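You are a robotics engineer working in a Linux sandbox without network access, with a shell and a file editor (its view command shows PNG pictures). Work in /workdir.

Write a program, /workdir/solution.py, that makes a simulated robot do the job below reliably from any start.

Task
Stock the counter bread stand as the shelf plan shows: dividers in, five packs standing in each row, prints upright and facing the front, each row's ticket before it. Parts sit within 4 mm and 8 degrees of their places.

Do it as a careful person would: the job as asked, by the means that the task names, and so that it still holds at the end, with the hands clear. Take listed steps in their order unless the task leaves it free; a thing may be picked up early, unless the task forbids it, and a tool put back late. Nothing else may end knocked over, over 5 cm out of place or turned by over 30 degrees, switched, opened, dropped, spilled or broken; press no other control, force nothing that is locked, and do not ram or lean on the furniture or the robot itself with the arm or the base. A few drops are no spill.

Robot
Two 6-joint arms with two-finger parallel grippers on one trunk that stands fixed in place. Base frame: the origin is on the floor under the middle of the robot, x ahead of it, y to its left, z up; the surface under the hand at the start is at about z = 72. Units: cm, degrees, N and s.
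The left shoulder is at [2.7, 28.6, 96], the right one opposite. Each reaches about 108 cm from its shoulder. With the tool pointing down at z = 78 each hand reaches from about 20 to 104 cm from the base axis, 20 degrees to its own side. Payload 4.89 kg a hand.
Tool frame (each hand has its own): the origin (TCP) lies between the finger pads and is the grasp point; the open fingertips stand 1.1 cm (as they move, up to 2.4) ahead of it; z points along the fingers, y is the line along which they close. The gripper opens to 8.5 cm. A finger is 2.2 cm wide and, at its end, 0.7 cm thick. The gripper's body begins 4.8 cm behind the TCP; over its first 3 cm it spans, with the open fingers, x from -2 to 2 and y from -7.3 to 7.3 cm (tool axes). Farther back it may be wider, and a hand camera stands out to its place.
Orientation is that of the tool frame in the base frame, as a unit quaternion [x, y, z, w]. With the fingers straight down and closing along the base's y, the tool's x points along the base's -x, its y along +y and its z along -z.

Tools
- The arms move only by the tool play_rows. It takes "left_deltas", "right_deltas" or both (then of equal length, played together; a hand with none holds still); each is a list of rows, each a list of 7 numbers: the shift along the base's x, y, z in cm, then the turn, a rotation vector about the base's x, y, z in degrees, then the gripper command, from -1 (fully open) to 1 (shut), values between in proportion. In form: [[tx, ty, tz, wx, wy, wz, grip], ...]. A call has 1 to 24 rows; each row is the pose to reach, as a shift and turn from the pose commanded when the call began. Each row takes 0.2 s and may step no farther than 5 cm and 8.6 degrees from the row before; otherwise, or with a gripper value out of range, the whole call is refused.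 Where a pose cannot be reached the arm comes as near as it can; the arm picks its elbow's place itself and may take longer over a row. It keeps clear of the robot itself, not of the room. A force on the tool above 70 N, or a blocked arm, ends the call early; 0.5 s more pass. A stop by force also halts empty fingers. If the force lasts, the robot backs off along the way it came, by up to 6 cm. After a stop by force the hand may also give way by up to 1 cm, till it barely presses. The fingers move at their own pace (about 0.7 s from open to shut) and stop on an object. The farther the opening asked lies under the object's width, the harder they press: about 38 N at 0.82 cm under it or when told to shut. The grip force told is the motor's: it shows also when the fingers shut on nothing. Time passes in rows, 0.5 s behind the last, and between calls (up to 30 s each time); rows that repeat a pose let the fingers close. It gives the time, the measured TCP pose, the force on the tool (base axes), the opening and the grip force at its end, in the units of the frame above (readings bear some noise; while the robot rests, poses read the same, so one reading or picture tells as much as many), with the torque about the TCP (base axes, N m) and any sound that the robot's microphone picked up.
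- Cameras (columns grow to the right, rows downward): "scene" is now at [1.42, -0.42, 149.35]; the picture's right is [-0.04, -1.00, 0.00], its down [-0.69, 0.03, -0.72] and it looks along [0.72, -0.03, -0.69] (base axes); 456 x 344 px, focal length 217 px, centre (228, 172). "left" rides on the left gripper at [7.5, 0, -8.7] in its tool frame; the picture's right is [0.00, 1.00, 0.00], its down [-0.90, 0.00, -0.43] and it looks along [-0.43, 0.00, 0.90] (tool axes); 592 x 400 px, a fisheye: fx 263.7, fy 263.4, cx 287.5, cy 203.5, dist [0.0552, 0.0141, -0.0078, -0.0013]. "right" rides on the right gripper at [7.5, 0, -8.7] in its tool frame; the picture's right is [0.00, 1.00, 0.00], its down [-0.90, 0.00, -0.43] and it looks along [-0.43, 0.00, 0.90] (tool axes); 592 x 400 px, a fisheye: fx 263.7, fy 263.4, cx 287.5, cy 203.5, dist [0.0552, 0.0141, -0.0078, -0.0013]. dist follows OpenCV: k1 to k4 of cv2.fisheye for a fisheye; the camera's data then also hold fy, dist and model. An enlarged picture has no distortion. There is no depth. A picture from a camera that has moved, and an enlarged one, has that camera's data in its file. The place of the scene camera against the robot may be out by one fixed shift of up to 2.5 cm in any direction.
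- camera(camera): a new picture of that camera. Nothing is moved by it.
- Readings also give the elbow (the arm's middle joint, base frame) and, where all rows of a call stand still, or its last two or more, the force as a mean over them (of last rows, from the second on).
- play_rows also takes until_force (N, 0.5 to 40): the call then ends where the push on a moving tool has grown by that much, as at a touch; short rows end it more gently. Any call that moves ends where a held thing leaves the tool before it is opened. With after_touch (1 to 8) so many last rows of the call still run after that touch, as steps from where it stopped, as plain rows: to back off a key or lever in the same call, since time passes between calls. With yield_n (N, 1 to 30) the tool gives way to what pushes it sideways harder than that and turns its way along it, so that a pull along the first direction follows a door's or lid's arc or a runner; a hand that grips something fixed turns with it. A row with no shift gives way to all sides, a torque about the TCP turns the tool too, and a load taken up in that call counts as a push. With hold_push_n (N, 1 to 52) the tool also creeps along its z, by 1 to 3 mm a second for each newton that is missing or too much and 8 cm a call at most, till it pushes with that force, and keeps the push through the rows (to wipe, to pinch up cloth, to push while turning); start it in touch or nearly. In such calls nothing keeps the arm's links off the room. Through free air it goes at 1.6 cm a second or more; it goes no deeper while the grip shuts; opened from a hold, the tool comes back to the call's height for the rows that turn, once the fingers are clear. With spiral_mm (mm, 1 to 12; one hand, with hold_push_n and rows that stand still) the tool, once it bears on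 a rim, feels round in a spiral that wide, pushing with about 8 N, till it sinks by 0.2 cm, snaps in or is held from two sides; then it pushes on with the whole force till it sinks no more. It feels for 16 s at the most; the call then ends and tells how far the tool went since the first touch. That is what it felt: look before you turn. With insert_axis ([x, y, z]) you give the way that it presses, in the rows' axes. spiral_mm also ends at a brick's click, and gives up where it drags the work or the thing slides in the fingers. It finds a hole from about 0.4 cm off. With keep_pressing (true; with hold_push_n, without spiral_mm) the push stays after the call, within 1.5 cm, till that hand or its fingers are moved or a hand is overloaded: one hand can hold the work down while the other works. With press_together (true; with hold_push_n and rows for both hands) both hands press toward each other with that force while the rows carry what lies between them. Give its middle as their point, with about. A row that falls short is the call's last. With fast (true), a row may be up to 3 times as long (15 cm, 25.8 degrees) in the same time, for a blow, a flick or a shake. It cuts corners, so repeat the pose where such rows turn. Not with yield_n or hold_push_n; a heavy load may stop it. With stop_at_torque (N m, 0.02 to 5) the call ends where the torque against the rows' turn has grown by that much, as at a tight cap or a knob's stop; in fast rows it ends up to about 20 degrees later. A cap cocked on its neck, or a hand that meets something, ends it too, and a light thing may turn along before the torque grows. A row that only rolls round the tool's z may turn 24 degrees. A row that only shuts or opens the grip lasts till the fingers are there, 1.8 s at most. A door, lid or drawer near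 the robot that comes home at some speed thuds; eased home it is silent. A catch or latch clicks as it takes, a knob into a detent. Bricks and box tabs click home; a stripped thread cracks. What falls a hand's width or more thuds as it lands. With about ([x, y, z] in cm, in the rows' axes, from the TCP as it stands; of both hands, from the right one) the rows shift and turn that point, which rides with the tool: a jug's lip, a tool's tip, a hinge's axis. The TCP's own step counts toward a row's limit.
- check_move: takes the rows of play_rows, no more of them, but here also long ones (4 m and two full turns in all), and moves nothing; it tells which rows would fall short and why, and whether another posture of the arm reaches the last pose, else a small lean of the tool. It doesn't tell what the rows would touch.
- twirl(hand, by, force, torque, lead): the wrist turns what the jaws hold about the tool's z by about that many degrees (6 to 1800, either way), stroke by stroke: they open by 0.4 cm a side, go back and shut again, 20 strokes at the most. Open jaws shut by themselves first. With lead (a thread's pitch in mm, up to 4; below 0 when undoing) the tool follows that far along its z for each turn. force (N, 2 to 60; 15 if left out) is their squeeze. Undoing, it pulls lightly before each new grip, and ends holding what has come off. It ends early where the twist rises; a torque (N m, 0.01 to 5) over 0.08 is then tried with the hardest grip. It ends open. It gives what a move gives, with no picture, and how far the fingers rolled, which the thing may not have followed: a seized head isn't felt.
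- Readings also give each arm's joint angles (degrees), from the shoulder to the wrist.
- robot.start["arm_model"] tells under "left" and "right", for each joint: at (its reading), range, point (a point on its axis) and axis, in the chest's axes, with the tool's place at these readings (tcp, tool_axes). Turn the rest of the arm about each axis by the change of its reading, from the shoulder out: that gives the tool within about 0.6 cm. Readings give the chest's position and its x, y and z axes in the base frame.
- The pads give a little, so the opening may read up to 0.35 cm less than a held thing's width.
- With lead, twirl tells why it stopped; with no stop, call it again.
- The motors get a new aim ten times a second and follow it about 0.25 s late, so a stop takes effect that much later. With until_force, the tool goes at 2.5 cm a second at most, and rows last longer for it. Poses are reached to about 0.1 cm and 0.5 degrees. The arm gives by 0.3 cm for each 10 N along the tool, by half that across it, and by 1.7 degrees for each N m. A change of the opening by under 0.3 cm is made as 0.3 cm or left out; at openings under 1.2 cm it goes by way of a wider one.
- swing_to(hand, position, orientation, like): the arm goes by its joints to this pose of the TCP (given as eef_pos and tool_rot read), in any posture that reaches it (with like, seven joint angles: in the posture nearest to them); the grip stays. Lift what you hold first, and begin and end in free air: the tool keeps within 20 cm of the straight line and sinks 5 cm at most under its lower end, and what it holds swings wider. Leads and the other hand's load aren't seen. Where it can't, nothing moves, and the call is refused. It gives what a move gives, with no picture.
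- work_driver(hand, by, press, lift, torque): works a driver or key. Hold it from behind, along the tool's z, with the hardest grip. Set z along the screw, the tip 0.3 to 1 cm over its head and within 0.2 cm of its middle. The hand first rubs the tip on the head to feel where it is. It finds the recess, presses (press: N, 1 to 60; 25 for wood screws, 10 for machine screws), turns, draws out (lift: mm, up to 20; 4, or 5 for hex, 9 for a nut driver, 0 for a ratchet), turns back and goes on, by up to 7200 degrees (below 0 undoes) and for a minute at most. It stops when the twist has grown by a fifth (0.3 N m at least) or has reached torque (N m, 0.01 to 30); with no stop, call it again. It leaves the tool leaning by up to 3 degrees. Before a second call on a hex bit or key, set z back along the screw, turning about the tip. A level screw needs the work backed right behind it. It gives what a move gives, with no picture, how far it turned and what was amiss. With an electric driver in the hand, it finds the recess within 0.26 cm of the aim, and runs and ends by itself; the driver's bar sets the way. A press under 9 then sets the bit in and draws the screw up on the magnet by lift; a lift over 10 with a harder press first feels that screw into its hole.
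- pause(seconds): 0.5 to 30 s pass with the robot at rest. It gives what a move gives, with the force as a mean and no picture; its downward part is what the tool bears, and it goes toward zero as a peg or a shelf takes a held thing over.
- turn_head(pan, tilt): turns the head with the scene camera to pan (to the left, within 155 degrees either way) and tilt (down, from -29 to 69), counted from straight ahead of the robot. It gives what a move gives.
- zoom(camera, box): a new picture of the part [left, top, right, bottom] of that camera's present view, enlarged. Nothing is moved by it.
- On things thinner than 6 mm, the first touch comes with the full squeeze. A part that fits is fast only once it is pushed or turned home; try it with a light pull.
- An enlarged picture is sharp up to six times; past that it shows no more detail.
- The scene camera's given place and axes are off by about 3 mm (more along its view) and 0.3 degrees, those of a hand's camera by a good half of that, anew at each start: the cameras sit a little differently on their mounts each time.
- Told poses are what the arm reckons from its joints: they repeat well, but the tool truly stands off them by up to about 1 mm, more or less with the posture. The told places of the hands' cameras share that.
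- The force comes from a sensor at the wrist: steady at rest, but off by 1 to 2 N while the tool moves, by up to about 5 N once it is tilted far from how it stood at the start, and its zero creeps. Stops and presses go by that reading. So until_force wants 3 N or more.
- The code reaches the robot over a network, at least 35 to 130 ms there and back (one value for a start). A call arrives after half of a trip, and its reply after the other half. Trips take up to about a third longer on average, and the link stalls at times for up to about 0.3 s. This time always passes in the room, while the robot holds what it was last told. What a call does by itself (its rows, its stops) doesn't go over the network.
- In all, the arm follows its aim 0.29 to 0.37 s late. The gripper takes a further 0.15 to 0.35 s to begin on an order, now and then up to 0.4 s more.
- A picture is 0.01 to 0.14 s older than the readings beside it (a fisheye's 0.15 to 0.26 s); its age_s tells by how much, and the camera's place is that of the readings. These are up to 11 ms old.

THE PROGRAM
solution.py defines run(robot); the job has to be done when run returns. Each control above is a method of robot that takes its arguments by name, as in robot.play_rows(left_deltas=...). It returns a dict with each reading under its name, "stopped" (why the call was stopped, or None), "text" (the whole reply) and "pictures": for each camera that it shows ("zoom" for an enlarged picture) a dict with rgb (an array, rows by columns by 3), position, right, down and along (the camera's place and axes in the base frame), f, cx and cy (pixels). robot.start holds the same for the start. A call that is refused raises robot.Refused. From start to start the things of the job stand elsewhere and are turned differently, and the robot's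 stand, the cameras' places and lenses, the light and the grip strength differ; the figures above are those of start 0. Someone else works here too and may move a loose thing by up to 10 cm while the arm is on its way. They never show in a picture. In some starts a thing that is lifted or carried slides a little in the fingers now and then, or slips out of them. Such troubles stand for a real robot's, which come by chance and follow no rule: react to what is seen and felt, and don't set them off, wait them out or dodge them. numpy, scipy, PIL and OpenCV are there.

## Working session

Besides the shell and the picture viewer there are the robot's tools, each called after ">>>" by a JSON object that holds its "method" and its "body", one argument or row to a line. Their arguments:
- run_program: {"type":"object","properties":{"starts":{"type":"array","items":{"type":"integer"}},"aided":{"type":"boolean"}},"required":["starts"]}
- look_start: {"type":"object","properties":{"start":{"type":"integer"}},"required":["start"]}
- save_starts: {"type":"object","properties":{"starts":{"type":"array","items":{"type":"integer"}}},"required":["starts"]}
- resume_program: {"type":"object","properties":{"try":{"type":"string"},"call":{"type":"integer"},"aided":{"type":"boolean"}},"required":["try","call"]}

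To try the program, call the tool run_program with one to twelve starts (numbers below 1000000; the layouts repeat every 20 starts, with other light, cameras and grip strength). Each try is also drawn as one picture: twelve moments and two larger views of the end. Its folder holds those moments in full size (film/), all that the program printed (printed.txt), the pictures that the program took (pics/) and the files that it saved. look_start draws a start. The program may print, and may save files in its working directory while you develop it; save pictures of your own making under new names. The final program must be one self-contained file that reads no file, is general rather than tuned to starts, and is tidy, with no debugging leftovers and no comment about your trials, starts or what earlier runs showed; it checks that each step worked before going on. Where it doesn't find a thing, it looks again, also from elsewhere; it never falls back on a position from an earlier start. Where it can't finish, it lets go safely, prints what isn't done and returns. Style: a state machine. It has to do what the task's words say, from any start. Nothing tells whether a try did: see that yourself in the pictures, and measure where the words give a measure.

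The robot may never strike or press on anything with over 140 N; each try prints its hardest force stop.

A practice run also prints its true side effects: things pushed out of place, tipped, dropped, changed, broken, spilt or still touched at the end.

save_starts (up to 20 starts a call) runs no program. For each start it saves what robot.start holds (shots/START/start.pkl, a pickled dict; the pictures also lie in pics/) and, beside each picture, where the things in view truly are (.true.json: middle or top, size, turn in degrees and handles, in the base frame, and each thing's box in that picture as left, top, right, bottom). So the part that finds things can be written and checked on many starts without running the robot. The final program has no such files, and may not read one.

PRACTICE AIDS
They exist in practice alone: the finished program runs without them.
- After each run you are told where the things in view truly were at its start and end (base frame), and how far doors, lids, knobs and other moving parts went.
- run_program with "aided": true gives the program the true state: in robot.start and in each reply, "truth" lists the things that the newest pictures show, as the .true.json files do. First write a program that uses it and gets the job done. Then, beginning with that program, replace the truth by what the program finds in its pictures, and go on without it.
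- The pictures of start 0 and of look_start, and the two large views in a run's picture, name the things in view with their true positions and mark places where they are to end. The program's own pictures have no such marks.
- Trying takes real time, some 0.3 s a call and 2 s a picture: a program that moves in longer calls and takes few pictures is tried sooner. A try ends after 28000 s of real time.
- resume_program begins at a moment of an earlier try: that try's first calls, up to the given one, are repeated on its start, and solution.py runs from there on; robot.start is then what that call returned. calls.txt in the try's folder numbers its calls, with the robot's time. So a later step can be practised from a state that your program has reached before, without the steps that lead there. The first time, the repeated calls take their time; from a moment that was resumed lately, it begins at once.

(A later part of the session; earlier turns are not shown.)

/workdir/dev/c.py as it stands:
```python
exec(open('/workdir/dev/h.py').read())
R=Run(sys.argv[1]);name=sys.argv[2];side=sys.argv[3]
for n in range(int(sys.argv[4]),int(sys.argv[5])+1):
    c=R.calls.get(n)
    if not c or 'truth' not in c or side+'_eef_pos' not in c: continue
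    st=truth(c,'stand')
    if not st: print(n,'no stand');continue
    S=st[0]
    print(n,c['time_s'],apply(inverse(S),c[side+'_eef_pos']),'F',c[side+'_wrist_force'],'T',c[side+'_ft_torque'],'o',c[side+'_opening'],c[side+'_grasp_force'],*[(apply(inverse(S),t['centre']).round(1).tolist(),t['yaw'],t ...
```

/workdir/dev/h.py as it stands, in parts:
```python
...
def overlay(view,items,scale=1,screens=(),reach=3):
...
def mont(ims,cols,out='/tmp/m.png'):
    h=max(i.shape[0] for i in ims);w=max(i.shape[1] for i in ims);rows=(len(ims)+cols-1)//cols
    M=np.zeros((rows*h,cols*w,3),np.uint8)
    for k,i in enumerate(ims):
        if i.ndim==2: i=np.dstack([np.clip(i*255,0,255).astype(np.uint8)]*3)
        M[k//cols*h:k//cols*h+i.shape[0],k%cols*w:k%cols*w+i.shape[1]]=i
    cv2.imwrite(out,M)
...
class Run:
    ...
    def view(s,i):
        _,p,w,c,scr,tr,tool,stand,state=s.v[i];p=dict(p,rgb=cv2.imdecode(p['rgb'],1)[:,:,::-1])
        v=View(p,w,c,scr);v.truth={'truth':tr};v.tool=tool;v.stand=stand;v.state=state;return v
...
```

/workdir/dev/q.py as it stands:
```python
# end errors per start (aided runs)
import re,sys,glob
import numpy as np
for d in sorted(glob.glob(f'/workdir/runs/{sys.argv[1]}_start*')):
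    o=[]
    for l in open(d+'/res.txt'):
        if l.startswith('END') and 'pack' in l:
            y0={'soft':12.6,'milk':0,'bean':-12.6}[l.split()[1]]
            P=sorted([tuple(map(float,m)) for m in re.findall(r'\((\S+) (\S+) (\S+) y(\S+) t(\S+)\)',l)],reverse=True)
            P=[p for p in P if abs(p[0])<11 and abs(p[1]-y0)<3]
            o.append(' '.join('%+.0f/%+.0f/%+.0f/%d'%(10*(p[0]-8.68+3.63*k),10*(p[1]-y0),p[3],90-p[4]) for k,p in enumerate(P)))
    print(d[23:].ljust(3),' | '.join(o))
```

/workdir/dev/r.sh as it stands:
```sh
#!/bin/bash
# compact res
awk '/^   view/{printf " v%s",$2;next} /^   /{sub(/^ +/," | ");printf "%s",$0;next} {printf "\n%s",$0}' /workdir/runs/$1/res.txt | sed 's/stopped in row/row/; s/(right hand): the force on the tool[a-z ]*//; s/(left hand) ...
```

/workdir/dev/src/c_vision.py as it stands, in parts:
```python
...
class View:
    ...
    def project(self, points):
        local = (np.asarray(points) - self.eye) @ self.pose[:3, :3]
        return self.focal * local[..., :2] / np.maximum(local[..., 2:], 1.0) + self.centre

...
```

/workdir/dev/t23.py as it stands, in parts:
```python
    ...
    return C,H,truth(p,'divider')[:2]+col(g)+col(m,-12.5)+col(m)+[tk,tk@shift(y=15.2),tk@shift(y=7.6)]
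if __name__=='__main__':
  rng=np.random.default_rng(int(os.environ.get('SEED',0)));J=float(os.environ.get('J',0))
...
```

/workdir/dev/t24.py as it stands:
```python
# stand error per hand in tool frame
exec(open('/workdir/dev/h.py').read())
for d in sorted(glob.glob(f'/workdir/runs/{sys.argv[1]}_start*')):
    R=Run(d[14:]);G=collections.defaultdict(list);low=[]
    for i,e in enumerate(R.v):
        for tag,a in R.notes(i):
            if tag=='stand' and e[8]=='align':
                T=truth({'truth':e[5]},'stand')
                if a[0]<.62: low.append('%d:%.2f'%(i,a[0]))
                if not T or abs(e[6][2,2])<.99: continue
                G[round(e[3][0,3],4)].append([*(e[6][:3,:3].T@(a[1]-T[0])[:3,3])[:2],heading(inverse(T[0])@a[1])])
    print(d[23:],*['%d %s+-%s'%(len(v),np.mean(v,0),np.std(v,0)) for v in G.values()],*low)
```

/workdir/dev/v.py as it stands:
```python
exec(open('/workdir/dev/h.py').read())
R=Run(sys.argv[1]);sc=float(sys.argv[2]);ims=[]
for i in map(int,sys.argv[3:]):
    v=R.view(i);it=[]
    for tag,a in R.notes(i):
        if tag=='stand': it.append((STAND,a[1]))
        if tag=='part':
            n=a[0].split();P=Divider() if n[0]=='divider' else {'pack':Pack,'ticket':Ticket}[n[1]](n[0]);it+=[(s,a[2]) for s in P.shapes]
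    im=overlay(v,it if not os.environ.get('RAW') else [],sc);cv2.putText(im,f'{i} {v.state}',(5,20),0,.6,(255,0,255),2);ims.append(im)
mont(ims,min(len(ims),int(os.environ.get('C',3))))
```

>>> {"method": "run_program", "body": {
  "starts": [3,4,10,11,16,18,19,13],
  "aided": true
}}

```text
start 3: the program ran to its end; ended at 795 s after 378 calls; force stops 0; side effects: none; picture: runs/021_start3/film.png
truly, at the start (base frame, cm): counter bread stand middle [82.2, 1.1, 76.0], turned 170.0 degrees; row divider middle [79.6, -39.9, 75.3], turned -81.0 degrees; row divider middle [80.1, -43.4, 75.3], turned -81.0 degrees; fresh soft roll pack middle [67.1, -25.4, 75.7], turned -87.0 degrees; fresh soft roll pack middle [72.3, -25.1, 75.7], turned -87.0 degrees; fresh soft roll pack middle [77.4, -24.8, 75.7], turned -87.0 degrees; fresh soft roll pack middle [82.6, -24.4, 75.7], turned -87.0 degrees; fresh soft roll pack middle [87.7, -24.1, 75.7], turned -87.0 degrees; soft roll ticket middle [98.0, -35.5, 75.0], turned -123.0 degrees; fresh milk roll pack middle [73.0, 43.0, 75.7], turned -91.0 degrees; fresh milk roll pack middle [78.2, 42.9, 75.7], turned -92.0 degrees; fresh milk roll pack middle [83.4, 42.8, 75.7], turned -91.0 degrees; fresh milk roll pack middle [88.6, 42.7, 75.7], turned -91.0 degrees; fresh milk roll pack middle [93.7, 42.6, 75.7], turned -92.0 degrees; milk roll ticket middle [106.3, -22.7, 75.0], turned -123.0 degrees; fresh bean roll pack middle [72.7, 30.5, 75.7], turned -91.0 degrees
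truly, at the end (base frame, cm): counter bread stand middle [82.2, 1.1, 76.0], turned 170.0 degrees; row divider middle [88.1, -1.8, 76.9], turned -10.0 degrees; row divider middle [75.6, 0.3, 76.9], turned 170.0 degrees; fresh soft roll pack middle [93.3, -9.7, 77.7], turned 170.0 degrees; fresh soft roll pack middle [94.0, -6.1, 77.7], turned 170.0 degrees; fresh soft roll pack middle [76.8, -24.7, 75.7], turned -86.0 degrees; fresh soft roll pack middle [82.6, -24.4, 75.7], turned -87.0 degrees; fresh soft roll pack middle [87.7, -24.1, 75.7], turned -87.0 degrees; soft roll ticket middle [98.0, -35.5, 75.0], turned -123.0 degrees; fresh milk roll pack middle [80.7, -7.5, 77.7], turned 170.0 degrees; fresh milk roll pack middle [77.7, 43.0, 75.7], turned -90.0 degrees; fresh milk roll pack middle [83.4, 42.8, 75.7], turned -91.0 degrees; fresh milk roll pack middle [88.6, 42.7, 75.7], turned -91.0 degrees; fresh milk roll pack middle [93.7, 42.6, 75.7], turned -92.0 degrees; milk roll ticket middle [106.3, -22.7, 75.0], turned -123.0 degrees; fresh bean roll pack middle [82.1, 1.3, 76.1], turned 175.0 degrees
Trouble: the step 'carry' does not succeed.
Trouble: a green ticket is not to be found.
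Trouble: a blue ticket is not to be found.
Trouble: a pink ticket is not to be found.
Not done: green pack, green pack, green pack, pink pack, pink pack, pink pack, pink pack, pink pack, blue pack, blue pack, blue pack, blue pack, green ticket, blue ticket, pink ticket.

start 4: the program ran to its end; ended at 573 s after 300 calls; force stops 0; side effects: none; picture: runs/021_start4/film.png
truly, at the start (base frame, cm): counter bread stand middle [78.3, -0.5, 76.0], turned -171.0 degrees; row divider middle [71.1, -39.1, 75.3], turned -118.0 degrees; row divider middle [69.4, -42.3, 75.3], turned -118.0 degrees; fresh soft roll pack middle [60.6, -24.9, 75.7], turned -90.0 degrees; fresh soft roll pack middle [65.8, -24.8, 75.7], turned -90.0 degrees; fresh soft roll pack middle [71.0, -24.7, 75.7], turned -90.0 degrees; fresh soft roll pack middle [76.2, -24.7, 75.7], turned -90.0 degrees; fresh soft roll pack middle [81.3, -24.6, 75.7], turned -90.0 degrees; soft roll ticket middle [95.4, -38.7, 75.0], turned -86.0 degrees; fresh milk roll pack middle [71.6, 41.9, 75.7], turned -82.0 degrees; fresh milk roll pack middle [76.8, 42.7, 75.7], turned -82.0 degrees; fresh milk roll pack middle [81.9, 43.4, 75.7], turned -82.0 degrees; fresh milk roll pack middle [87.0, 44.2, 75.7], turned -82.0 degrees; fresh milk roll pack middle [92.1, 44.9, 75.7], turned -83.0 degrees; milk roll ticket middle [94.3, -23.6, 75.0], turned -86.0 degrees; fresh bean roll pack middle [73.4, 29.5, 75.7], turned -82.0 degrees
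truly, at the end (base frame, cm): counter bread stand middle [78.3, -0.5, 76.0], turned -171.0 degrees; row divider middle [84.8, -1.3, 76.9], turned -171.0 degrees; row divider middle [72.3, -3.3, 76.9], turned -171.0 degrees; fresh soft roll pack middle [92.3, -7.0, 77.7], turned -171.0 degrees; fresh soft roll pack middle [91.7, -3.4, 77.7], turned -171.0 degrees; fresh soft roll pack middle [91.1, 0.1, 77.7], turned -172.0 degrees; fresh soft roll pack middle [64.5, 4.1, 77.7], turned -169.0 degrees; fresh soft roll pack middle [81.3, -24.6, 75.7], turned -90.0 degrees; soft roll ticket middle [95.4, -38.7, 75.0], turned -86.0 degrees; fresh milk roll pack middle [77.4, 3.2, 77.4], turned -142.0 degrees; fresh milk roll pack middle [76.6, 42.6, 75.7], turned -82.0 degrees; fresh milk roll pack middle [81.8, 43.4, 75.7], turned -82.0 degrees; fresh milk roll pack middle [86.9, 44.1, 75.7], turned -82.0 degrees; fresh milk roll pack middle [92.0, 44.8, 75.7], turned -83.0 degrees; milk roll ticket middle [94.3, -23.6, 75.0], turned -86.0 degrees; fresh bean roll pack middle [62.5, 20.8, 73.7], turned -109.0 degrees
Trouble: a green ticket is not to be found.
Trouble: a blue ticket is not to be found.
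Trouble: a pink ticket is not to be found.
Not done: green pack, green pack, pink pack, pink pack, pink pack, pink pack, pink pack, blue pack, blue pack, blue pack, blue pack, blue pack, green ticket, blue ticket, pink ticket.

start 10: the program ran to its end; ended at 595 s after 348 calls; force stops 0; side effects: none; picture: runs/021_start10/film.png
truly, at the start (base frame, cm): counter bread stand middle [70.6, -14.0, 76.0], turned -96.0 degrees; row divider middle [66.6, -53.9, 75.3], turned -89.0 degrees; row divider middle [66.7, -57.5, 75.3], turned -89.0 degrees; fresh soft roll pack middle [53.5, -43.8, 75.7], turned -90.0 degrees; fresh soft roll pack middle [58.7, -43.8, 75.7], turned -90.0 degrees; fresh soft roll pack middle [63.9, -43.8, 75.7], turned -90.0 degrees; fresh soft roll pack middle [69.1, -43.8, 75.7], turned -90.0 degrees; fresh soft roll pack middle [74.2, -43.8, 75.7], turned -91.0 degrees; soft roll ticket middle [81.4, -58.9, 75.0], turned -93.0 degrees; fresh milk roll pack middle [60.1, 27.3, 75.7], turned -72.0 degrees; fresh milk roll pack middle [65.1, 28.9, 75.7], turned -72.0 degrees; fresh milk roll pack middle [70.0, 30.5, 75.7], turned -72.0 degrees; fresh milk roll pack middle [75.0, 32.1, 75.7], turned -72.0 degrees; fresh milk roll pack middle [79.8, 33.7, 75.7], turned -73.0 degrees; milk roll ticket middle [82.1, -43.7, 75.0], turned -93.0 degrees; fresh bean roll pack middle [64.0, 15.4, 75.7], turned -72.0 degrees
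truly, at the end (base frame, cm): counter bread stand middle [70.7, -14.0, 76.0], turned -96.0 degrees; row divider middle [71.8, -20.5, 76.9], turned -96.0 degrees; row divider middle [73.2, -8.0, 76.9], turned -96.0 degrees; fresh soft roll pack middle [80.7, -2.4, 77.7], turned -96.0 degrees; fresh soft roll pack middle [77.0, -2.0, 77.7], turned -92.0 degrees; fresh soft roll pack middle [62.6, -43.7, 75.8], turned -90.0 degrees; fresh soft roll pack middle [69.0, -43.8, 75.7], turned -91.0 degrees; fresh soft roll pack middle [74.1, -43.8, 75.7], turned -91.0 degrees; soft roll ticket middle [81.4, -58.9, 75.0], turned -93.0 degrees; fresh milk roll pack middle [79.3, -14.8, 77.7], turned -95.0 degrees; fresh milk roll pack middle [75.7, -14.4, 77.7], turned -95.0 degrees; fresh milk roll pack middle [72.1, -14.1, 77.7], turned -95.0 degrees; fresh milk roll pack middle [68.6, -13.7, 77.7], turned -95.0 degrees; fresh milk roll pack middle [70.9, -3.9, 78.6], turned -173.0 degrees; milk roll ticket middle [82.1, -43.7, 75.0], turned -93.0 degrees; fresh bean roll pack middle [67.1, -0.6, 76.8], turned -38.0 degrees
Trouble: a green ticket is not to be found.
Trouble: a blue ticket is not to be found.
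Trouble: a pink ticket is not to be found.
Not done: green pack, green pack, green pack, pink pack, pink pack, pink pack, pink pack, pink pack, blue pack, green ticket, blue ticket, pink ticket.

start 11: the program ran to its end; ended at 443 s after 243 calls; force stops 0; side effects: none; picture: runs/021_start11/film.png
truly, at the start (base frame, cm): counter bread stand middle [70.8, -4.8, 76.0], turned -91.0 degrees; row divider middle [63.6, -45.7, 75.3], turned -85.0 degrees; row divider middle [63.9, -49.3, 75.3], turned -85.0 degrees; fresh soft roll pack middle [58.1, -34.0, 75.7], turned -90.0 degrees; fresh soft roll pack middle [63.3, -34.0, 75.7], turned -90.0 degrees; fresh soft roll pack middle [68.5, -34.0, 75.7], turned -90.0 degrees; fresh soft roll pack middle [73.7, -34.0, 75.7], turned -90.0 degrees; fresh soft roll pack middle [78.8, -33.9, 75.7], turned -91.0 degrees; soft roll ticket middle [89.3, -40.8, 75.0], turned -93.0 degrees; fresh milk roll pack middle [59.9, 38.4, 75.7], turned -73.0 degrees; fresh milk roll pack middle [64.9, 39.9, 75.7], turned -74.0 degrees; fresh milk roll pack middle [69.8, 41.4, 75.7], turned -73.0 degrees; fresh milk roll pack middle [74.8, 42.9, 75.7], turned -73.0 degrees; fresh milk roll pack middle [79.7, 44.4, 75.7], turned -74.0 degrees; milk roll ticket middle [90.1, -25.6, 75.0], turned -93.0 degrees; fresh bean roll pack middle [63.5, 26.4, 75.7], turned -73.0 degrees
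truly, at the end (base frame, cm): counter bread stand middle [70.8, -4.8, 76.0], turned -91.0 degrees; row divider middle [72.9, 1.5, 76.9], turned -91.0 degrees; row divider middle [72.5, -11.1, 76.9], turned -92.0 degrees; fresh soft roll pack middle [79.9, 7.8, 77.7], turned -92.0 degrees; fresh soft roll pack middle [76.3, 7.8, 77.7], turned -92.0 degrees; fresh soft roll pack middle [66.1, -17.3, 76.1], turned -86.0 degrees; fresh soft roll pack middle [73.7, -34.0, 75.7], turned -90.0 degrees; fresh soft roll pack middle [78.8, -33.9, 75.7], turned -91.0 degrees; soft roll ticket middle [89.3, -40.8, 75.0], turned -93.0 degrees; fresh milk roll pack middle [79.5, -5.0, 77.7], turned -91.0 degrees; fresh milk roll pack middle [63.8, 39.8, 75.7], turned -72.0 degrees; fresh milk roll pack middle [69.8, 41.4, 75.7], turned -73.0 degrees; fresh milk roll pack middle [74.8, 42.9, 75.7], turned -73.0 degrees; fresh milk roll pack middle [79.7, 44.4, 75.7], turned -74.0 degrees; milk roll ticket middle [90.1, -25.6, 75.0], turned -93.0 degrees; fresh bean roll pack middle [68.6, 6.0, 76.2], turned 180.0 degrees
Trouble: a green ticket is not to be found.
Trouble: a blue ticket is not to be found.
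Trouble: a pink ticket is not to be found.
Not done: green pack, green pack, green pack, pink pack, pink pack, pink pack, pink pack, pink pack, blue pack, blue pack, blue pack, blue pack, green ticket, blue ticket, pink ticket.

start 16: the program ran to its end; ended at 519 s after 292 calls; force stops 0; side effects: none; picture: runs/021_start16/film.png
truly, at the start (base frame, cm): counter bread stand middle [76.9, -0.8, 76.0], turned -92.0 degrees; row divider middle [71.8, -39.3, 75.3], turned -84.0 degrees; row divider middle [72.1, -42.9, 75.3], turned -84.0 degrees; fresh soft roll pack middle [63.1, -28.7, 75.7], turned -90.0 degrees; fresh soft roll pack middle [68.3, -28.7, 75.7], turned -90.0 degrees; fresh soft roll pack middle [73.5, -28.7, 75.7], turned -90.0 degrees; fresh soft roll pack middle [78.7, -28.7, 75.7], turned -90.0 degrees; fresh soft roll pack middle [83.8, -28.7, 75.7], turned -91.0 degrees; soft roll ticket middle [91.8, -42.9, 75.0], turned -101.0 degrees; fresh milk roll pack middle [64.7, 42.6, 75.7], turned -78.0 degrees; fresh milk roll pack middle [69.8, 43.7, 75.7], turned -78.0 degrees; fresh milk roll pack middle [74.8, 44.8, 75.7], turned -78.0 degrees; fresh milk roll pack middle [79.9, 46.0, 75.7], turned -78.0 degrees; fresh milk roll pack middle [84.9, 47.1, 75.7], turned -79.0 degrees; milk roll ticket middle [94.8, -28.0, 75.0], turned -101.0 degrees; fresh bean roll pack middle [67.3, 30.4, 75.7], turned -78.0 degrees
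truly, at the end (base frame, cm): counter bread stand middle [76.9, -0.8, 76.0], turned -92.0 degrees; row divider middle [79.0, 5.4, 76.9], turned -92.0 degrees; row divider middle [78.6, -7.1, 76.9], turned -92.0 degrees; fresh soft roll pack middle [62.4, -28.7, 75.7], turned -90.0 degrees; fresh soft roll pack middle [68.2, -28.7, 75.7], turned -91.0 degrees; fresh soft roll pack middle [73.4, -28.7, 75.7], turned -91.0 degrees; fresh soft roll pack middle [78.6, -28.7, 75.7], turned -91.0 degrees; fresh soft roll pack middle [83.7, -28.7, 75.7], turned -91.0 degrees; soft roll ticket middle [91.8, -42.9, 75.0], turned -101.0 degrees; fresh milk roll pack middle [85.6, -1.2, 77.7], turned -92.0 degrees; fresh milk roll pack middle [82.0, -0.9, 77.7], turned -91.0 degrees; fresh milk roll pack middle [78.4, -0.9, 77.7], turned -91.0 degrees; fresh milk roll pack middle [78.7, 34.3, 78.3], turned -76.0 degrees; fresh milk roll pack middle [84.8, 47.1, 75.7], turned -78.0 degrees; milk roll ticket middle [94.8, -28.0, 75.0], turned -101.0 degrees; fresh bean roll pack middle [61.5, 12.0, 74.6], turned 5.0 degrees
Trouble: a green ticket is not to be found.
Trouble: a blue ticket is not to be found.
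Trouble: a pink ticket is not to be found.
Not done: green pack, green pack, green pack, green pack, green pack, pink pack, pink pack, pink pack, pink pack, pink pack, blue pack, blue pack, green ticket, blue ticket, pink ticket.

start 18: the program ran to its end; ended at 567 s after 337 calls; force stops 0; side effects: none; picture: runs/021_start18/film.png
truly, at the start (base frame, cm): counter bread stand middle [76.9, -10.0, 76.0], turned -86.0 degrees; row divider middle [71.0, -53.1, 75.3], turned -69.0 degrees; row divider middle [72.3, -56.5, 75.3], turned -69.0 degrees; fresh soft roll pack middle [61.9, -40.4, 75.7], turned -85.0 degrees; fresh soft roll pack middle [67.1, -39.9, 75.7], turned -85.0 degrees; fresh soft roll pack middle [72.3, -39.4, 75.7], turned -85.0 degrees; fresh soft roll pack middle [77.5, -38.9, 75.7], turned -85.0 degrees; fresh soft roll pack middle [82.5, -38.4, 75.7], turned -86.0 degrees; soft roll ticket middle [94.8, -54.5, 75.0], turned -71.0 degrees; fresh milk roll pack middle [68.9, 33.2, 75.7], turned -71.0 degrees; fresh milk roll pack middle [73.8, 35.0, 75.7], turned -71.0 degrees; fresh milk roll pack middle [78.7, 36.7, 75.7], turned -71.0 degrees; fresh milk roll pack middle [83.6, 38.4, 75.7], turned -71.0 degrees; fresh milk roll pack middle [88.4, 40.1, 75.7], turned -71.0 degrees; milk roll ticket middle [89.9, -40.1, 75.0], turned -71.0 degrees; fresh bean roll pack middle [73.0, 21.4, 75.7], turned -71.0 degrees
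truly, at the end (base frame, cm): counter bread stand middle [76.9, -10.0, 76.0], turned -86.0 degrees; row divider middle [78.3, -3.6, 76.9], turned -86.0 degrees; row divider middle [79.3, -16.1, 76.9], turned -86.0 degrees; fresh soft roll pack middle [84.6, 3.2, 77.7], turned -85.0 degrees; fresh soft roll pack middle [81.0, 3.0, 77.7], turned -85.0 degrees; fresh soft roll pack middle [67.3, -34.9, 76.3], turned -30.0 degrees; fresh soft roll pack middle [77.5, -38.9, 75.7], turned -85.0 degrees; fresh soft roll pack middle [82.5, -38.4, 75.7], turned -86.0 degrees; soft roll ticket middle [94.8, -54.5, 75.0], turned -71.0 degrees; fresh milk roll pack middle [85.6, -9.2, 77.7], turned -85.0 degrees; fresh milk roll pack middle [82.0, -9.6, 77.7], turned -85.0 degrees; fresh milk roll pack middle [78.4, -9.8, 77.7], turned -84.0 degrees; fresh milk roll pack middle [83.2, 38.0, 75.7], turned -66.0 degrees; fresh milk roll pack middle [88.4, 40.1, 75.7], turned -71.0 degrees; milk roll ticket middle [89.9, -40.1, 75.0], turned -71.0 degrees; fresh bean roll pack middle [72.1, 20.0, 76.5], turned -77.0 degrees
Trouble: a green ticket is not to be found.
Trouble: a blue ticket is not to be found.
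Trouble: a pink ticket is not to be found.
Not done: green pack, green pack, green pack, pink pack, pink pack, pink pack, pink pack, pink pack, blue pack, blue pack, green ticket, blue ticket, pink ticket.

start 19: the program ran to its end; ended at 410 s after 225 calls; force stops 0; side effects: none; picture: runs/021_start19/film.png
truly, at the start (base frame, cm): counter bread stand middle [73.7, -8.9, 76.0], turned -87.0 degrees; row divider middle [75.4, -52.1, 75.3], turned -117.0 degrees; row divider middle [73.7, -55.3, 75.3], turned -117.0 degrees; fresh soft roll pack middle [64.9, -38.3, 75.7], turned -86.0 degrees; fresh soft roll pack middle [70.0, -38.0, 75.7], turned -86.0 degrees; fresh soft roll pack middle [75.2, -37.6, 75.7], turned -86.0 degrees; fresh soft roll pack middle [80.4, -37.2, 75.7], turned -86.0 degrees; fresh soft roll pack middle [85.5, -36.8, 75.7], turned -87.0 degrees; soft roll ticket middle [95.5, -50.6, 75.0], turned -103.0 degrees; fresh milk roll pack middle [67.8, 33.7, 75.7], turned -88.0 degrees; fresh milk roll pack middle [73.0, 34.0, 75.7], turned -88.0 degrees; fresh milk roll pack middle [78.2, 34.2, 75.7], turned -88.0 degrees; fresh milk roll pack middle [83.4, 34.5, 75.7], turned -88.0 degrees; fresh milk roll pack middle [88.5, 34.7, 75.7], turned -88.0 degrees; milk roll ticket middle [99.0, -35.8, 75.0], turned -103.0 degrees; fresh bean roll pack middle [68.4, 21.2, 75.7], turned -88.0 degrees
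truly, at the end (base frame, cm): counter bread stand middle [73.7, -8.9, 76.0], turned -87.0 degrees; row divider middle [75.3, -2.6, 76.9], turned -87.0 degrees; row divider middle [75.8, -15.1, 76.9], turned -87.0 degrees; fresh soft roll pack middle [81.8, 4.1, 77.7], turned -87.0 degrees; fresh soft roll pack middle [78.2, 3.8, 77.7], turned -87.0 degrees; fresh soft roll pack middle [72.8, -21.9, 76.1], turned -162.0 degrees; fresh soft roll pack middle [80.3, -37.2, 75.7], turned -87.0 degrees; fresh soft roll pack middle [85.4, -36.9, 75.7], turned -87.0 degrees; soft roll ticket middle [95.5, -50.6, 75.0], turned -103.0 degrees; fresh milk roll pack middle [67.1, 20.9, 76.2], turned -86.0 degrees; fresh milk roll pack middle [72.9, 34.0, 75.7], turned -88.0 degrees; fresh milk roll pack middle [78.1, 34.2, 75.7], turned -88.0 degrees; fresh milk roll pack middle [83.3, 34.5, 75.7], turned -88.0 degrees; fresh milk roll pack middle [88.4, 34.7, 75.7], turned -88.0 degrees; milk roll ticket middle [99.0, -35.8, 75.0], turned -103.0 degrees; fresh bean roll pack middle [72.1, -9.9, 76.1], turned 22.0 degrees
Trouble: a green ticket is not to be found.
Trouble: a blue ticket is not to be found.
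Trouble: a pink ticket is not to be found.
Not done: green pack, green pack, green pack, pink pack, pink pack, pink pack, pink pack, pink pack, blue pack, blue pack, blue pack, blue pack, blue pack, green ticket, blue ticket, pink ticket.

start 13: the program ran to its end; ended at 501 s after 266 calls; force stops 0; side effects: none; picture: runs/021_start13/film.png
truly, at the start (base frame, cm): counter bread stand middle [73.4, 1.8, 76.0], turned -87.0 degrees; row divider middle [64.5, -39.7, 75.3], turned -93.0 degrees; row divider middle [64.3, -43.3, 75.3], turned -93.0 degrees; fresh soft roll pack middle [54.2, -29.6, 75.7], turned -86.0 degrees; fresh soft roll pack middle [59.4, -29.2, 75.7], turned -86.0 degrees; fresh soft roll pack middle [64.6, -28.8, 75.7], turned -86.0 degrees; fresh soft roll pack middle [69.8, -28.4, 75.7], turned -86.0 degrees; fresh soft roll pack middle [74.9, -28.0, 75.7], turned -86.0 degrees; soft roll ticket middle [83.7, -45.2, 75.0], turned -98.0 degrees; fresh milk roll pack middle [61.1, 46.8, 75.7], turned -94.0 degrees; fresh milk roll pack middle [66.3, 46.5, 75.7], turned -94.0 degrees; fresh milk roll pack middle [71.5, 46.1, 75.7], turned -94.0 degrees; fresh milk roll pack middle [76.7, 45.8, 75.7], turned -94.0 degrees; fresh milk roll pack middle [81.8, 45.5, 75.7], turned -94.0 degrees; milk roll ticket middle [85.8, -30.1, 75.0], turned -98.0 degrees; fresh bean roll pack middle [60.4, 34.3, 75.7], turned -94.0 degrees
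truly, at the end (base frame, cm): counter bread stand middle [73.4, 1.8, 76.0], turned -87.0 degrees; row divider middle [74.8, 8.2, 76.9], turned -87.0 degrees; row divider middle [75.6, -4.3, 76.9], turned -87.0 degrees; fresh soft roll pack middle [81.3, 14.8, 77.7], turned -87.0 degrees; fresh soft roll pack middle [77.7, 14.7, 77.7], turned -86.0 degrees; fresh soft roll pack middle [74.1, 14.5, 77.7], turned -86.0 degrees; fresh soft roll pack middle [70.5, 14.3, 77.7], turned -85.0 degrees; fresh soft roll pack middle [70.0, -27.0, 76.0], turned -102.0 degrees; soft roll ticket middle [83.7, -45.2, 75.0], turned -98.0 degrees; fresh milk roll pack middle [62.6, 37.7, 78.2], turned -91.0 degrees; fresh milk roll pack middle [66.3, 46.5, 75.7], turned -94.0 degrees; fresh milk roll pack middle [71.4, 46.2, 75.7], turned -94.0 degrees; fresh milk roll pack middle [76.6, 45.9, 75.7], turned -94.0 degrees; fresh milk roll pack middle [81.7, 45.6, 75.7], turned -94.0 degrees; milk roll ticket middle [85.8, -30.1, 75.0], turned -98.0 degrees; fresh bean roll pack middle [59.1, 34.4, 76.3], turned -97.0 degrees
Trouble: a green ticket is not to be found.
Trouble: a blue ticket is not to be found.
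Trouble: a pink ticket is not to be found.
Not done: green pack, pink pack, pink pack, pink pack, pink pack, pink pack, blue pack, blue pack, blue pack, blue pack, blue pack, green ticket, blue ticket, pink ticket.
```

```bash
cd /workdir/dev && python t24.py 021; python q.py 021; for d in ../runs/021_*; do echo ${d#*start} $(grep "^   aim" $d/res.txt); grep -h "DROP\|FELL" $d/res.txt | paste - - | sed 's/  */ /g' | cut -c1-170; done; ./r.sh 021_start3 | grep -B14 -m1 "^give_up" | head -5 | cut -c1-250;  ./r.sh 021_start3 | grep -c "^carry"
```

```text
10 5 [-0.02 -0.08 -0.16]+-[0.04 0.07 0.06] 3 [-0.02  0.04 -0.08]+-[0.02 0.04 0.03]
11 4 [ 0.02  0.08 -0.55]+-[0.08 0.02 0.05] 1 [ 0.1   0.14 -0.43]+-[0. 0. 0.]
13 5 [0.07 0.04 0.42]+-[0.06 0.04 0.02] 2 [0.07 0.1  0.47]+-[0.01 0.01 0.03]
16 5 [-0.01 -0.07  0.  ]+-[0.02 0.03 0.01] 2 [-0.11 -0.03 -0.08]+-[0.01 0.01 0.01]
18 3 [-0.12  0.05  0.49]+-[0.08 0.05 0.01] 1 [-0.    0.16  0.39]+-[0. 0. 0.]
19 4 [-0.11 -0.06 -0.36]+-[0.04 0.04 0.03]
3 4 [-0.17  0.17  0.14]+-[0.01 0.01 0.01] 13 [ 0.07 -0.05  0.29]+-[0.01 0.02 0.02]
4 3 [ 0.02 -0.02  0.21]+-[0.   0.08 0.08] 18:0.37 30:0.43
10  +0/+0/+0/18 -0/+0/+3/4 | -1/+1/+0/20 -0/+1/+0/15 -0/+0/+0/15 +1/+1/+0/16 | 
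11  +2/+2/-1/15 +2/+1/-1/12 | +0/-0/+0/15 | 
13  -1/+0/+0/15 -0/+1/+0/16 -0/+0/+0/16 +0/+0/+1/16 |  | 
16   | +0/-1/+0/16 +0/+1/+0/17 +1/-0/+0/16 | 
18  -1/+0/+0/16 -0/+1/+0/15 | +0/+2/+0/15 +0/+0/+0/15 +1/+1/+2/15 | 
19  +1/+0/+0/17 +2/-2/+0/14 |  | 
3   +0/+2/+0/18 -0/+3/+0/16 | +0/+0/+0/15 | 
4   -1/+2/+0/17 -0/+2/+0/20 -0/+1/+0/16 | -125/-3/+29/-47 | 
10 aim 0.04 0.9 0.91 aim 0.0 0.93 0.93
 DROP 5.82 40.34	 FELL [ 64.35 -39.62 75. ] ([62.6, -43.7, 75.8], -90.0, 119, [71.9, 79.7])
 DROP 19.7 56.62	 FELL [69.58 -4.64 75. ] ([66.2, -1.0, 77.0], -36.0, 157, [72.8, 81.3])
 DROP 47.58 61.05	 FELL [ 64.05 -14.48 75. ] ([70.9, -3.9, 78.6], -173.0, 137, [72.7, 84.5])
11 aim -0.04 0.91 0.92 aim -0.03 0.88 0.9
 DROP 22.81 39.08	 FELL [70.98 -9.87 75. ] ([66.1, -17.3, 76.1], -86.0, 176, [73.8, 78.3])
 DROP 17.92 58.25	 FELL [70.04 5.9 75. ] ([68.6, 6.0, 76.2], 180.0, 1, [74.2, 78.1])
 DROP 3.91 59.94	 FELL [64.56 40. 75. ] ([63.8, 39.8, 75.7], -72.0, 114, [71.9, 79.5])
13 aim 0.02 0.92 0.91 aim -0.07 0.91 0.91
 DROP 11.36 39.95	 FELL [ 70.99 -15.78 75. ] ([70.0, -27.0, 76.0], -102.0, 176, [73.8, 78.2])
 DROP 6.4 51.38	 FELL [62.17 31.29 75. ] ([59.2, 34.3, 76.3], -99.0, 117, [71.4, 81.3])
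 DROP 15.56 60.98	 FELL [67.55 31.65 75. ] ([62.6, 37.7, 78.2], -91.0, 92, [74.6, 81.8])
16 aim 0.08 0.92 0.93 aim 0.04 0.91 0.9
 FELL [ 62.55 -28.34 75. ] ([62.4, -28.7, 75.7], -90.0, 90, [72.4, 79.0])	 DROP 20.0 55.83
 FELL [75.06 10.62 75. ] ([61.5, 12.0, 74.6], 5.0, 159, [70.6, 78.6])	 DROP 17.92 58.83
 FELL [77.26 28.44 75. ] ([78.7, 34.3, 78.3], -76.0, 103, [74.3, 82.2])	
18 aim 0.05 0.93 0.91 aim -0.04 0.93 0.94
 DROP 20.55 39.6	 FELL [ 76.02 -19.17 75. ] ([67.3, -34.9, 76.3], -30.0, 175, [74.0, 78.6])
 DROP 12.34 53.33	 FELL [76.69 8.36 75. ] ([72.1, 20.0, 76.5], -77.0, 119, [71.3, 81.7])
 DROP 6.08 61.31	 FELL [82.37 34.19 75. ] ([83.2, 38.0, 75.7], -66.0, 91, [72.3, 79.1])
19 aim 0.03 0.94 0.92 aim 0.08 0.92 0.92
 DROP 23.97 38.04	 FELL [ 74.36 -14.19 75. ] ([72.8, -21.9, 76.1], -162.0, 176, [73.8, 78.3])
 DROP 34.74 56.67	 FELL [ 79.53 -14.58 75. ] ([72.1, -9.9, 76.1], 22.0, 176, [73.8, 78.3])
 DROP 18.44 58.02	 FELL [73.79 13.48 75. ] ([67.1, 20.9, 76.2], -86.0, 147, [72.6, 79.7])
3 aim -0.02 0.87 0.84 aim -0.03 0.84 0.78
 DROP 19.13 46.06	 FELL [ 74.91 -12.95 75. ] ([76.8, -24.7, 75.7], -86.0, 91, [72.3, 79.1])
 DROP 48.08 49.32	 FELL [82.02 -6.91 75. ] ([81.8, -0.9, 76.9], -168.0, 158, [73.1, 80.6])
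4 aim -0.04 0.73 0.86 aim -0.02 0.72 0.88
 FELL [64.37 4.07 75. ] ([64.5, 4.1, 77.7], -169.0, 91, [74.3, 81.1])	 DROP 22.54 51.26
 FELL [69.31 9.52 75. ] ([62.5, 20.8, 73.7], -109.0, 176, [71.4, 75.9])	 DROP 47.86 61.0
 FELL [79.77 -8.15 75. ] ([77.4, 3.2, 77.4], -142.0, 137, [73.7, 81.0])	
grasp green pack 3 call 185 t 417.1
carry green pack 3 call 188 t 424.3
align green pack 3 call 190 t 429.1 v32 | stand 0.71 [ 0.06 -0.05 -0. 0.26] | part green pack 0.45 at [ 4.38 5.02 14.26] roll,lean [-0.2 -0.3] yaw -0.1 err [ 0.04 -0.15 -0.14] dyaw 0.2 truetilt 91
enter green pack 3 call 191 t 429.1
insert green pack 3 call 192 t 431.6 | in [ 0.16 0.69 -0.17] [-1.8 -0.1 2.8] TRUE [ 3.79 12.82 5.7 ] y0 t98 h[74.1, 81.3]
24
```

```bash
cd /workdir/dev && ./r.sh 021_start16 | grep -B4 -m1 "^lost" | cut -c1-250; ./r.sh 021_start4 | grep -B8 -m1 "^lost" | cut -c1-250; ./r.sh 021_start4 | grep -A3 " v18 " | cut -c1-200;  ./r.sh 021_start3 | grep -B15 "^give_up" | grep -A16 "^approach" | cut -c1-200 | head -8
cat > t25.py <<'E'
exec(open('/workdir/dev/h.py').read())
def drops(pattern='021'):
    for d in sorted(glob.glob(f'/workdir/runs/{pattern}_start*')):
        R=Run(d[14:]);name=None;idx=[]
        for l in open(d+'/res.txt'):
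            w=l.split()
            if w[0]=='lost': name=w[1:3];idx=[];k=int(w[w.index('call')-1])
            elif w[0]=='view' and name: idx.append(int(w[1]))
            elif w[0]=='FELL':
                import re
                T=[eval(m) for m in re.findall(r'\(\[.*?\]\)',l)]
                yield d[14:],R,name,idx,T
                name=None
if __name__=='__main__':
    ims=[]
    for run,R,name,idx,T in drops():
        v=R.view(idx[0]);c=v.project(T[0][0]);im=overlay(v,[]);im=cv2.getRectSubPix(im,(220,220),tuple(map(float,c)))
        cv2.putText(im,f'{len(ims)} {run[9:]} t{T[0][2]}',(3,14),0,.5,(0,255,255),1);ims.append(im)
    mont(ims,6)
E
python t25.py
```

```text
find green pack 2 call 117 t 242.2 v18
approach green pack 2 call 119 t 245.1 | leg left [ -7.07 -7.07 -89.8 ] [ 8.78 12.6 5.7 ] v19 | part green pack 1.0 at [-12.89 -28.3 3.71] roll,lean [-0.1 13.6] yaw 0.9 err [-0.05 -0.01 0.01] dyaw -1.1 truetilt 75
grasp green pack 2 call 122 t 255.8
carry green pack 2 call 125 t 262.1 | STOP call 126 row 5 (left hand): the held thing left the tool; ([62.55, -28.34, 80.87], [0.1, 0.6, 0.5]) TRUE [-13.5 -28.4 3.7] y2 t90 h[72.4, 79.0]
lost green pack 2 call 126 t 263.4 v20 v21 v22 v23 | FELL [ 62.55 -28.34 75. ] ([62.4, -28.7, 75.7], -90.0, 90, [72.4, 79.0])
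align green pack 5 call 190 t 409.8 v40 | stand 0.98 [-0.13 0.01 0. 0.1 ] | part green pack 0.66 at [ -6.28 -13.75 14.32] roll,lean [-0.7 3.3] yaw -0.3 err [-0.06 0.03 -0.08] dyaw -0.2 truetilt 87
enter green pack 5 call 191 t 409.8
insert green pack 5 call 192 t 412.0 | in [-0.1 0.69 -0.13] [ 0.5 -1.2 3.4] TRUE [ -7.07 -12.54 5.7 ] y0 t97 h[74.1, 81.3]
release green pack 5 call 194 t 418.9
verify green pack 5 call 196 t 423.7 v41 | stand 0.77 [-0.1 -0.03 0.01 0.21] | part green pack 0.78 at [ -6.66 -12.54 5.7 ] roll,lean [-0.2 -2.2] yaw 0.1 err [ 0.02 -0.1 -0. ] dyaw 0.3 truetilt 91
approach green pack 5 call 197 t 423.7 | leg left [ 7.07 -7.07 89.8 ] [-2.17 12.6 5.7 ] v42 | part green pack 1.0 at [ -6.64 -12.67 5.69] roll,lean [ 0. -0.4] yaw 0.5 err [ 0.04 -0.22 -0.01] dyaw 0.7 truetilt 91
grasp green pack 5 call 201 t 435.9
carry green pack 5 call 208 t 448.5 | STOP call 209 row 5 (left hand): the held thing left the tool; ([64.37, 4.07, 82.84], [0.9, -0.2, -0.2]) TRUE [ -6.85 -12.87 5.7 ] y1 t93 h[74.3, 81.1]
lost green pack 5 call 209 t 450.0 v43 v44 v45 v46 | FELL [64.37 4.07 75. ] ([64.5, 4.1, 77.7], -169.0, 91, [74.3, 81.1])
align green pack 2 call 91 t 193.2 v18 | stand 0.37 [-0.15 0.07 -0. 0.14]
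survey green pack 2 call 92 t 193.2 v19 v20 | stand 0.76 [-0.08 0.01 -0.04 0.04]
choose green pack 2 call 102 t 208.7
carry green pack 2 call 102 t 208.7
approach green pack 3 call 181 t 405.5 | leg left [ 18.82 -18.82 88.56] [ 5.13 12.6 5.7 ] v31 | part green pack 1.0 at [ -6.64 -12.77 5.69] roll,lean [ 0.2 -0.3] yaw 1.1 err [ 0.03 -0.22 -0.01] dyaw 0
grasp green pack 3 call 185 t 417.1
carry green pack 3 call 188 t 424.3
align green pack 3 call 190 t 429.1 v32 | stand 0.71 [ 0.06 -0.05 -0. 0.26] | part green pack 0.45 at [ 4.38 5.02 14.26] roll,lean [-0.2 -0.3] yaw -0.1 err [ 0.04 -0.15 -0.14] dyaw 0.2 truetilt 91
enter green pack 3 call 191 t 429.1
insert green pack 3 call 192 t 431.6 | in [ 0.16 0.69 -0.17] [-1.8 -0.1 2.8] TRUE [ 3.79 12.82 5.7 ] y0 t98 h[74.1, 81.3]
release green pack 3 call 194 t 438.6
verify green pack 3 call 196 t 443.4 v33 | stand 0.82 [ 0.02 -0.01 -0. 0.15] | part green pack 0.71 at [ 4.22 12.52 5.7 ] roll,lean [-0. -0.4] yaw 0.6 err [ 0.07 -0.29 0. ] dyaw 0.8 truetilt 91
```

View /tmp/m.png

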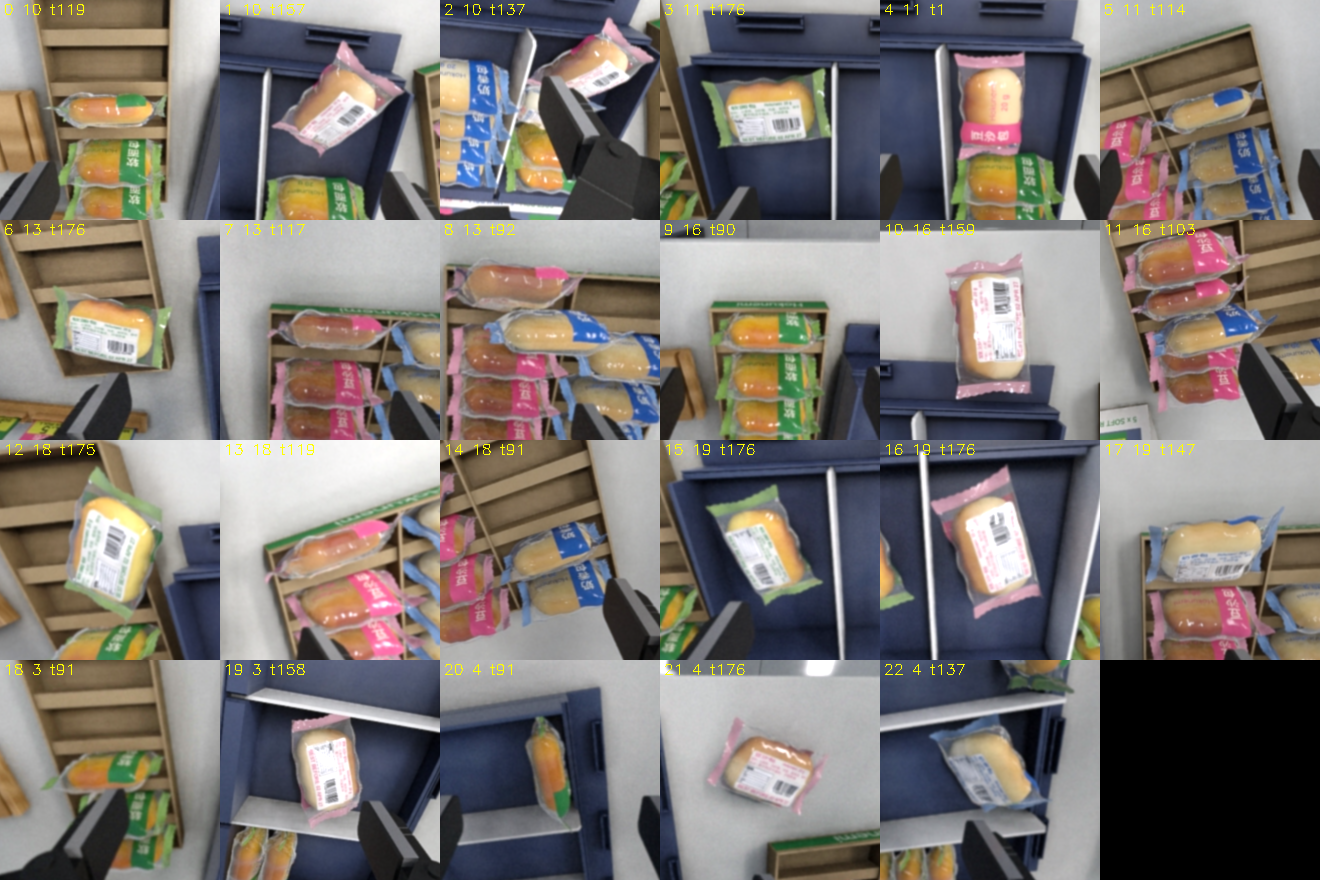

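```bash
cd /workdir/dev && D=7 python c.py 021_start16 "soft roll pack" left 123 126 | cut -c1-200; D=7 python c.py 021_start4 "soft roll pack" left 203 209 | cut -c1-200; ./r.sh 020_start0 | grep -B3 -m1 "^lost" | cut -c1-220; ./r.sh 021_start3 | grep -B60 -m1 "^give_up pink" | grep -v "^choose\|^carry" | tail -6 | cut -c1-200;  ./r.sh 021_start3 | grep -B5 -m1 "^give_up blue" | cut -c1-200; python v.py 021_start4 0.7 18 30
```

```text
123 257.8 [-13.43 -27.98  10.32] F [0.0, 0.3, 1.0] T [-0.03, 0.01, 0.02] o 5.28 0.0 ([-12.8, -28.4, 3.7], -90.0, 75, [72.0, 79.4]) 
124 260.6 [-13.42 -28.02   5.8 ] F [-0.3, 0.7, 1.1] T [-0.06, -0.01, 0.03] o 5.28 0.1 ([-12.8, -28.4, 3.7], -90.0, 75, [72.0, 79.4]) ([-7.6, -28.2, 3.7], -90.0, 76, [72.0, 79.4]) 
125 262.1 [-13.4  -28.03   5.83] F [0.2, 0.7, 0.9] T [-0.07, 0.05, 0.01] o 3.46 3.8 ([-13.4, -28.3, 3.7], -90.0, 84, [72.3, 79.2]) ([-7.7, -28.2, 3.7], -91.0, 75, [72.0, 79.4]) 
126 263.4 [-13.38 -28.02   8.87] F [0.1, 0.6, 0.5] T [-0.08, 0.02, 0.01] o 3.29 0.0 ([-13.5, -28.4, 3.7], -90.0, 90, [72.4, 79.0]) stopped in row 5 (le
203 440.7 [ -6.67 -13.1    7.86] F [1.1, -0.3, -0.3] T [0.04, 0.16, 0.01] o 5.33 0.0 ([-6.7, -12.5, 5.7], -171.0, 91, [74.3, 81.1]) 
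204 442.9 [ -6.72 -13.09   7.88] F [1.3, -0.5, 0.0] T [0.1, 0.18, 0.0] o 4.27 1.4 ([-6.7, -12.5, 5.7], -170.0, 91, [74.3, 81.1]) 
205 443.8 [ -6.71 -13.09   7.88] F [1.3, -0.3, 0.2] T [0.07, 0.19, 0.0] o 3.89 0.1 ([-6.7, -12.5, 5.7], -170.0, 92, [74.3, 81.1]) 
206 445.0 [ -6.71 -13.09   7.89] F [1.4, -0.4, 0.2] T [0.09, 0.19, -0.01] o 3.48 9.9 ([-6.7, -12.5, 5.7], -170.0, 91, [74.3, 81.1]) 
207 446.3 [ -6.71 -13.09   7.9 ] F [1.3, -0.5, 0.0] T [0.09, 0.18, 0.0] o 3.89 0.1 ([-6.7, -12.5, 5.7], -170.0, 92, [74.3, 81.1]) 
208 448.5 [ -6.73 -13.12   7.91] F [1.4, -0.5, 0.1] T [0.09, 0.18, 0.0] o 3.48 6.3 ([-6.7, -12.5, 5.7], -170.0, 92, [74.3, 81.1]) 
209 450.0 [ -6.69 -13.04  10.84] F [0.9, -0.2, -0.2] T [0.04, 0.12, -0.01] o 4.03 1.3 ([-6.8, -12.9, 5.7], -169.0, 93, [74.3, 81.1]) stopped in row 5 (le
approach blue pack 13 call 306 t 679.8 | leg left [ 0. 0. -90.] [5.05 0. 5.7 ] v63 | part blue pack 1.0 at [-6.31 46.15 3.75] roll,lean [ 0. 15.] yaw 6.9 err [0.06 0. 0.05] dyaw 0.3 truetilt 75
grasp blue pack 13 call 308 t 684.2 | STOP call 311 row 1 (left hand): the held thing left the tool; ([73.85, 40.97, 77.84], [-0.2, -0.6, 0.4]) TRUE [-6.84 46.1 3.7 ] y7 t89 h[72.4, 79.1]
carry blue pack 13 call 311 t 691.4 | STOP call 312 row 6 (left hand): the held thing left the tool; ([73.81, 40.94, 80.83], [-0.6, 0.0, -0.9]) TRUE [-6.73 46.01 3.7 ] y10 t94 h[72.2, 79.2]
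lost blue pack 13 call 312 t 692.9
give_up green pack 4 call 227 t 500.1
find pink pack 4 call 227 t 500.1 v40
approach pink pack 4 call 229 t 505.6 | leg left [ 0. 0. 90.] [ 8.78 -12.6 5.7 ] v41 | part pink pack 1.0 at [-27.24 -14.25 3.66] roll,lean [ 0.1 13.2] yaw 99.4 err [ 0.12 -0.14 -0.04] dyaw 0.5 trueti
grasp pink pack 4 call 231 t 511.8
lost pink pack 4 call 238 t 528.5 v42 v43 v44 v45 | FELL [82.02 -6.91 75. ] ([81.8, -0.9, 76.9], -168.0, 158, [73.1, 80.6])
give_up pink pack 4 call 253 t 548.3
carry blue pack 5 call 345 t 756.8
align blue pack 5 call 347 t 760.8 v63 | stand 0.87 [ 0.06 -0.08 -0. 0.27] | part blue pack 0.33 at [ 4.13 1.25 14.68] roll,lean [0.1 0.7] yaw 0.2 err [ 0.19 -0.33 -0.82] dyaw -0.6 truetilt 91
enter blue pack 5 call 348 t 760.8
insert blue pack 5 call 349 t 763.3 | STOP call 350 row 16 ([81.56, -2.58, 80.3], [-0.8, 0.3, 1.3]) | in [0.21 0.43 2.15] [-0.8 0.3 1.3] TRUE [3.58 0.41 8.6 ] y-9 t99 h[76.8, 84.4]
back_out blue pack 5 call 350 t 767.1
give_up blue pack 5 call 351 t 769.7
```

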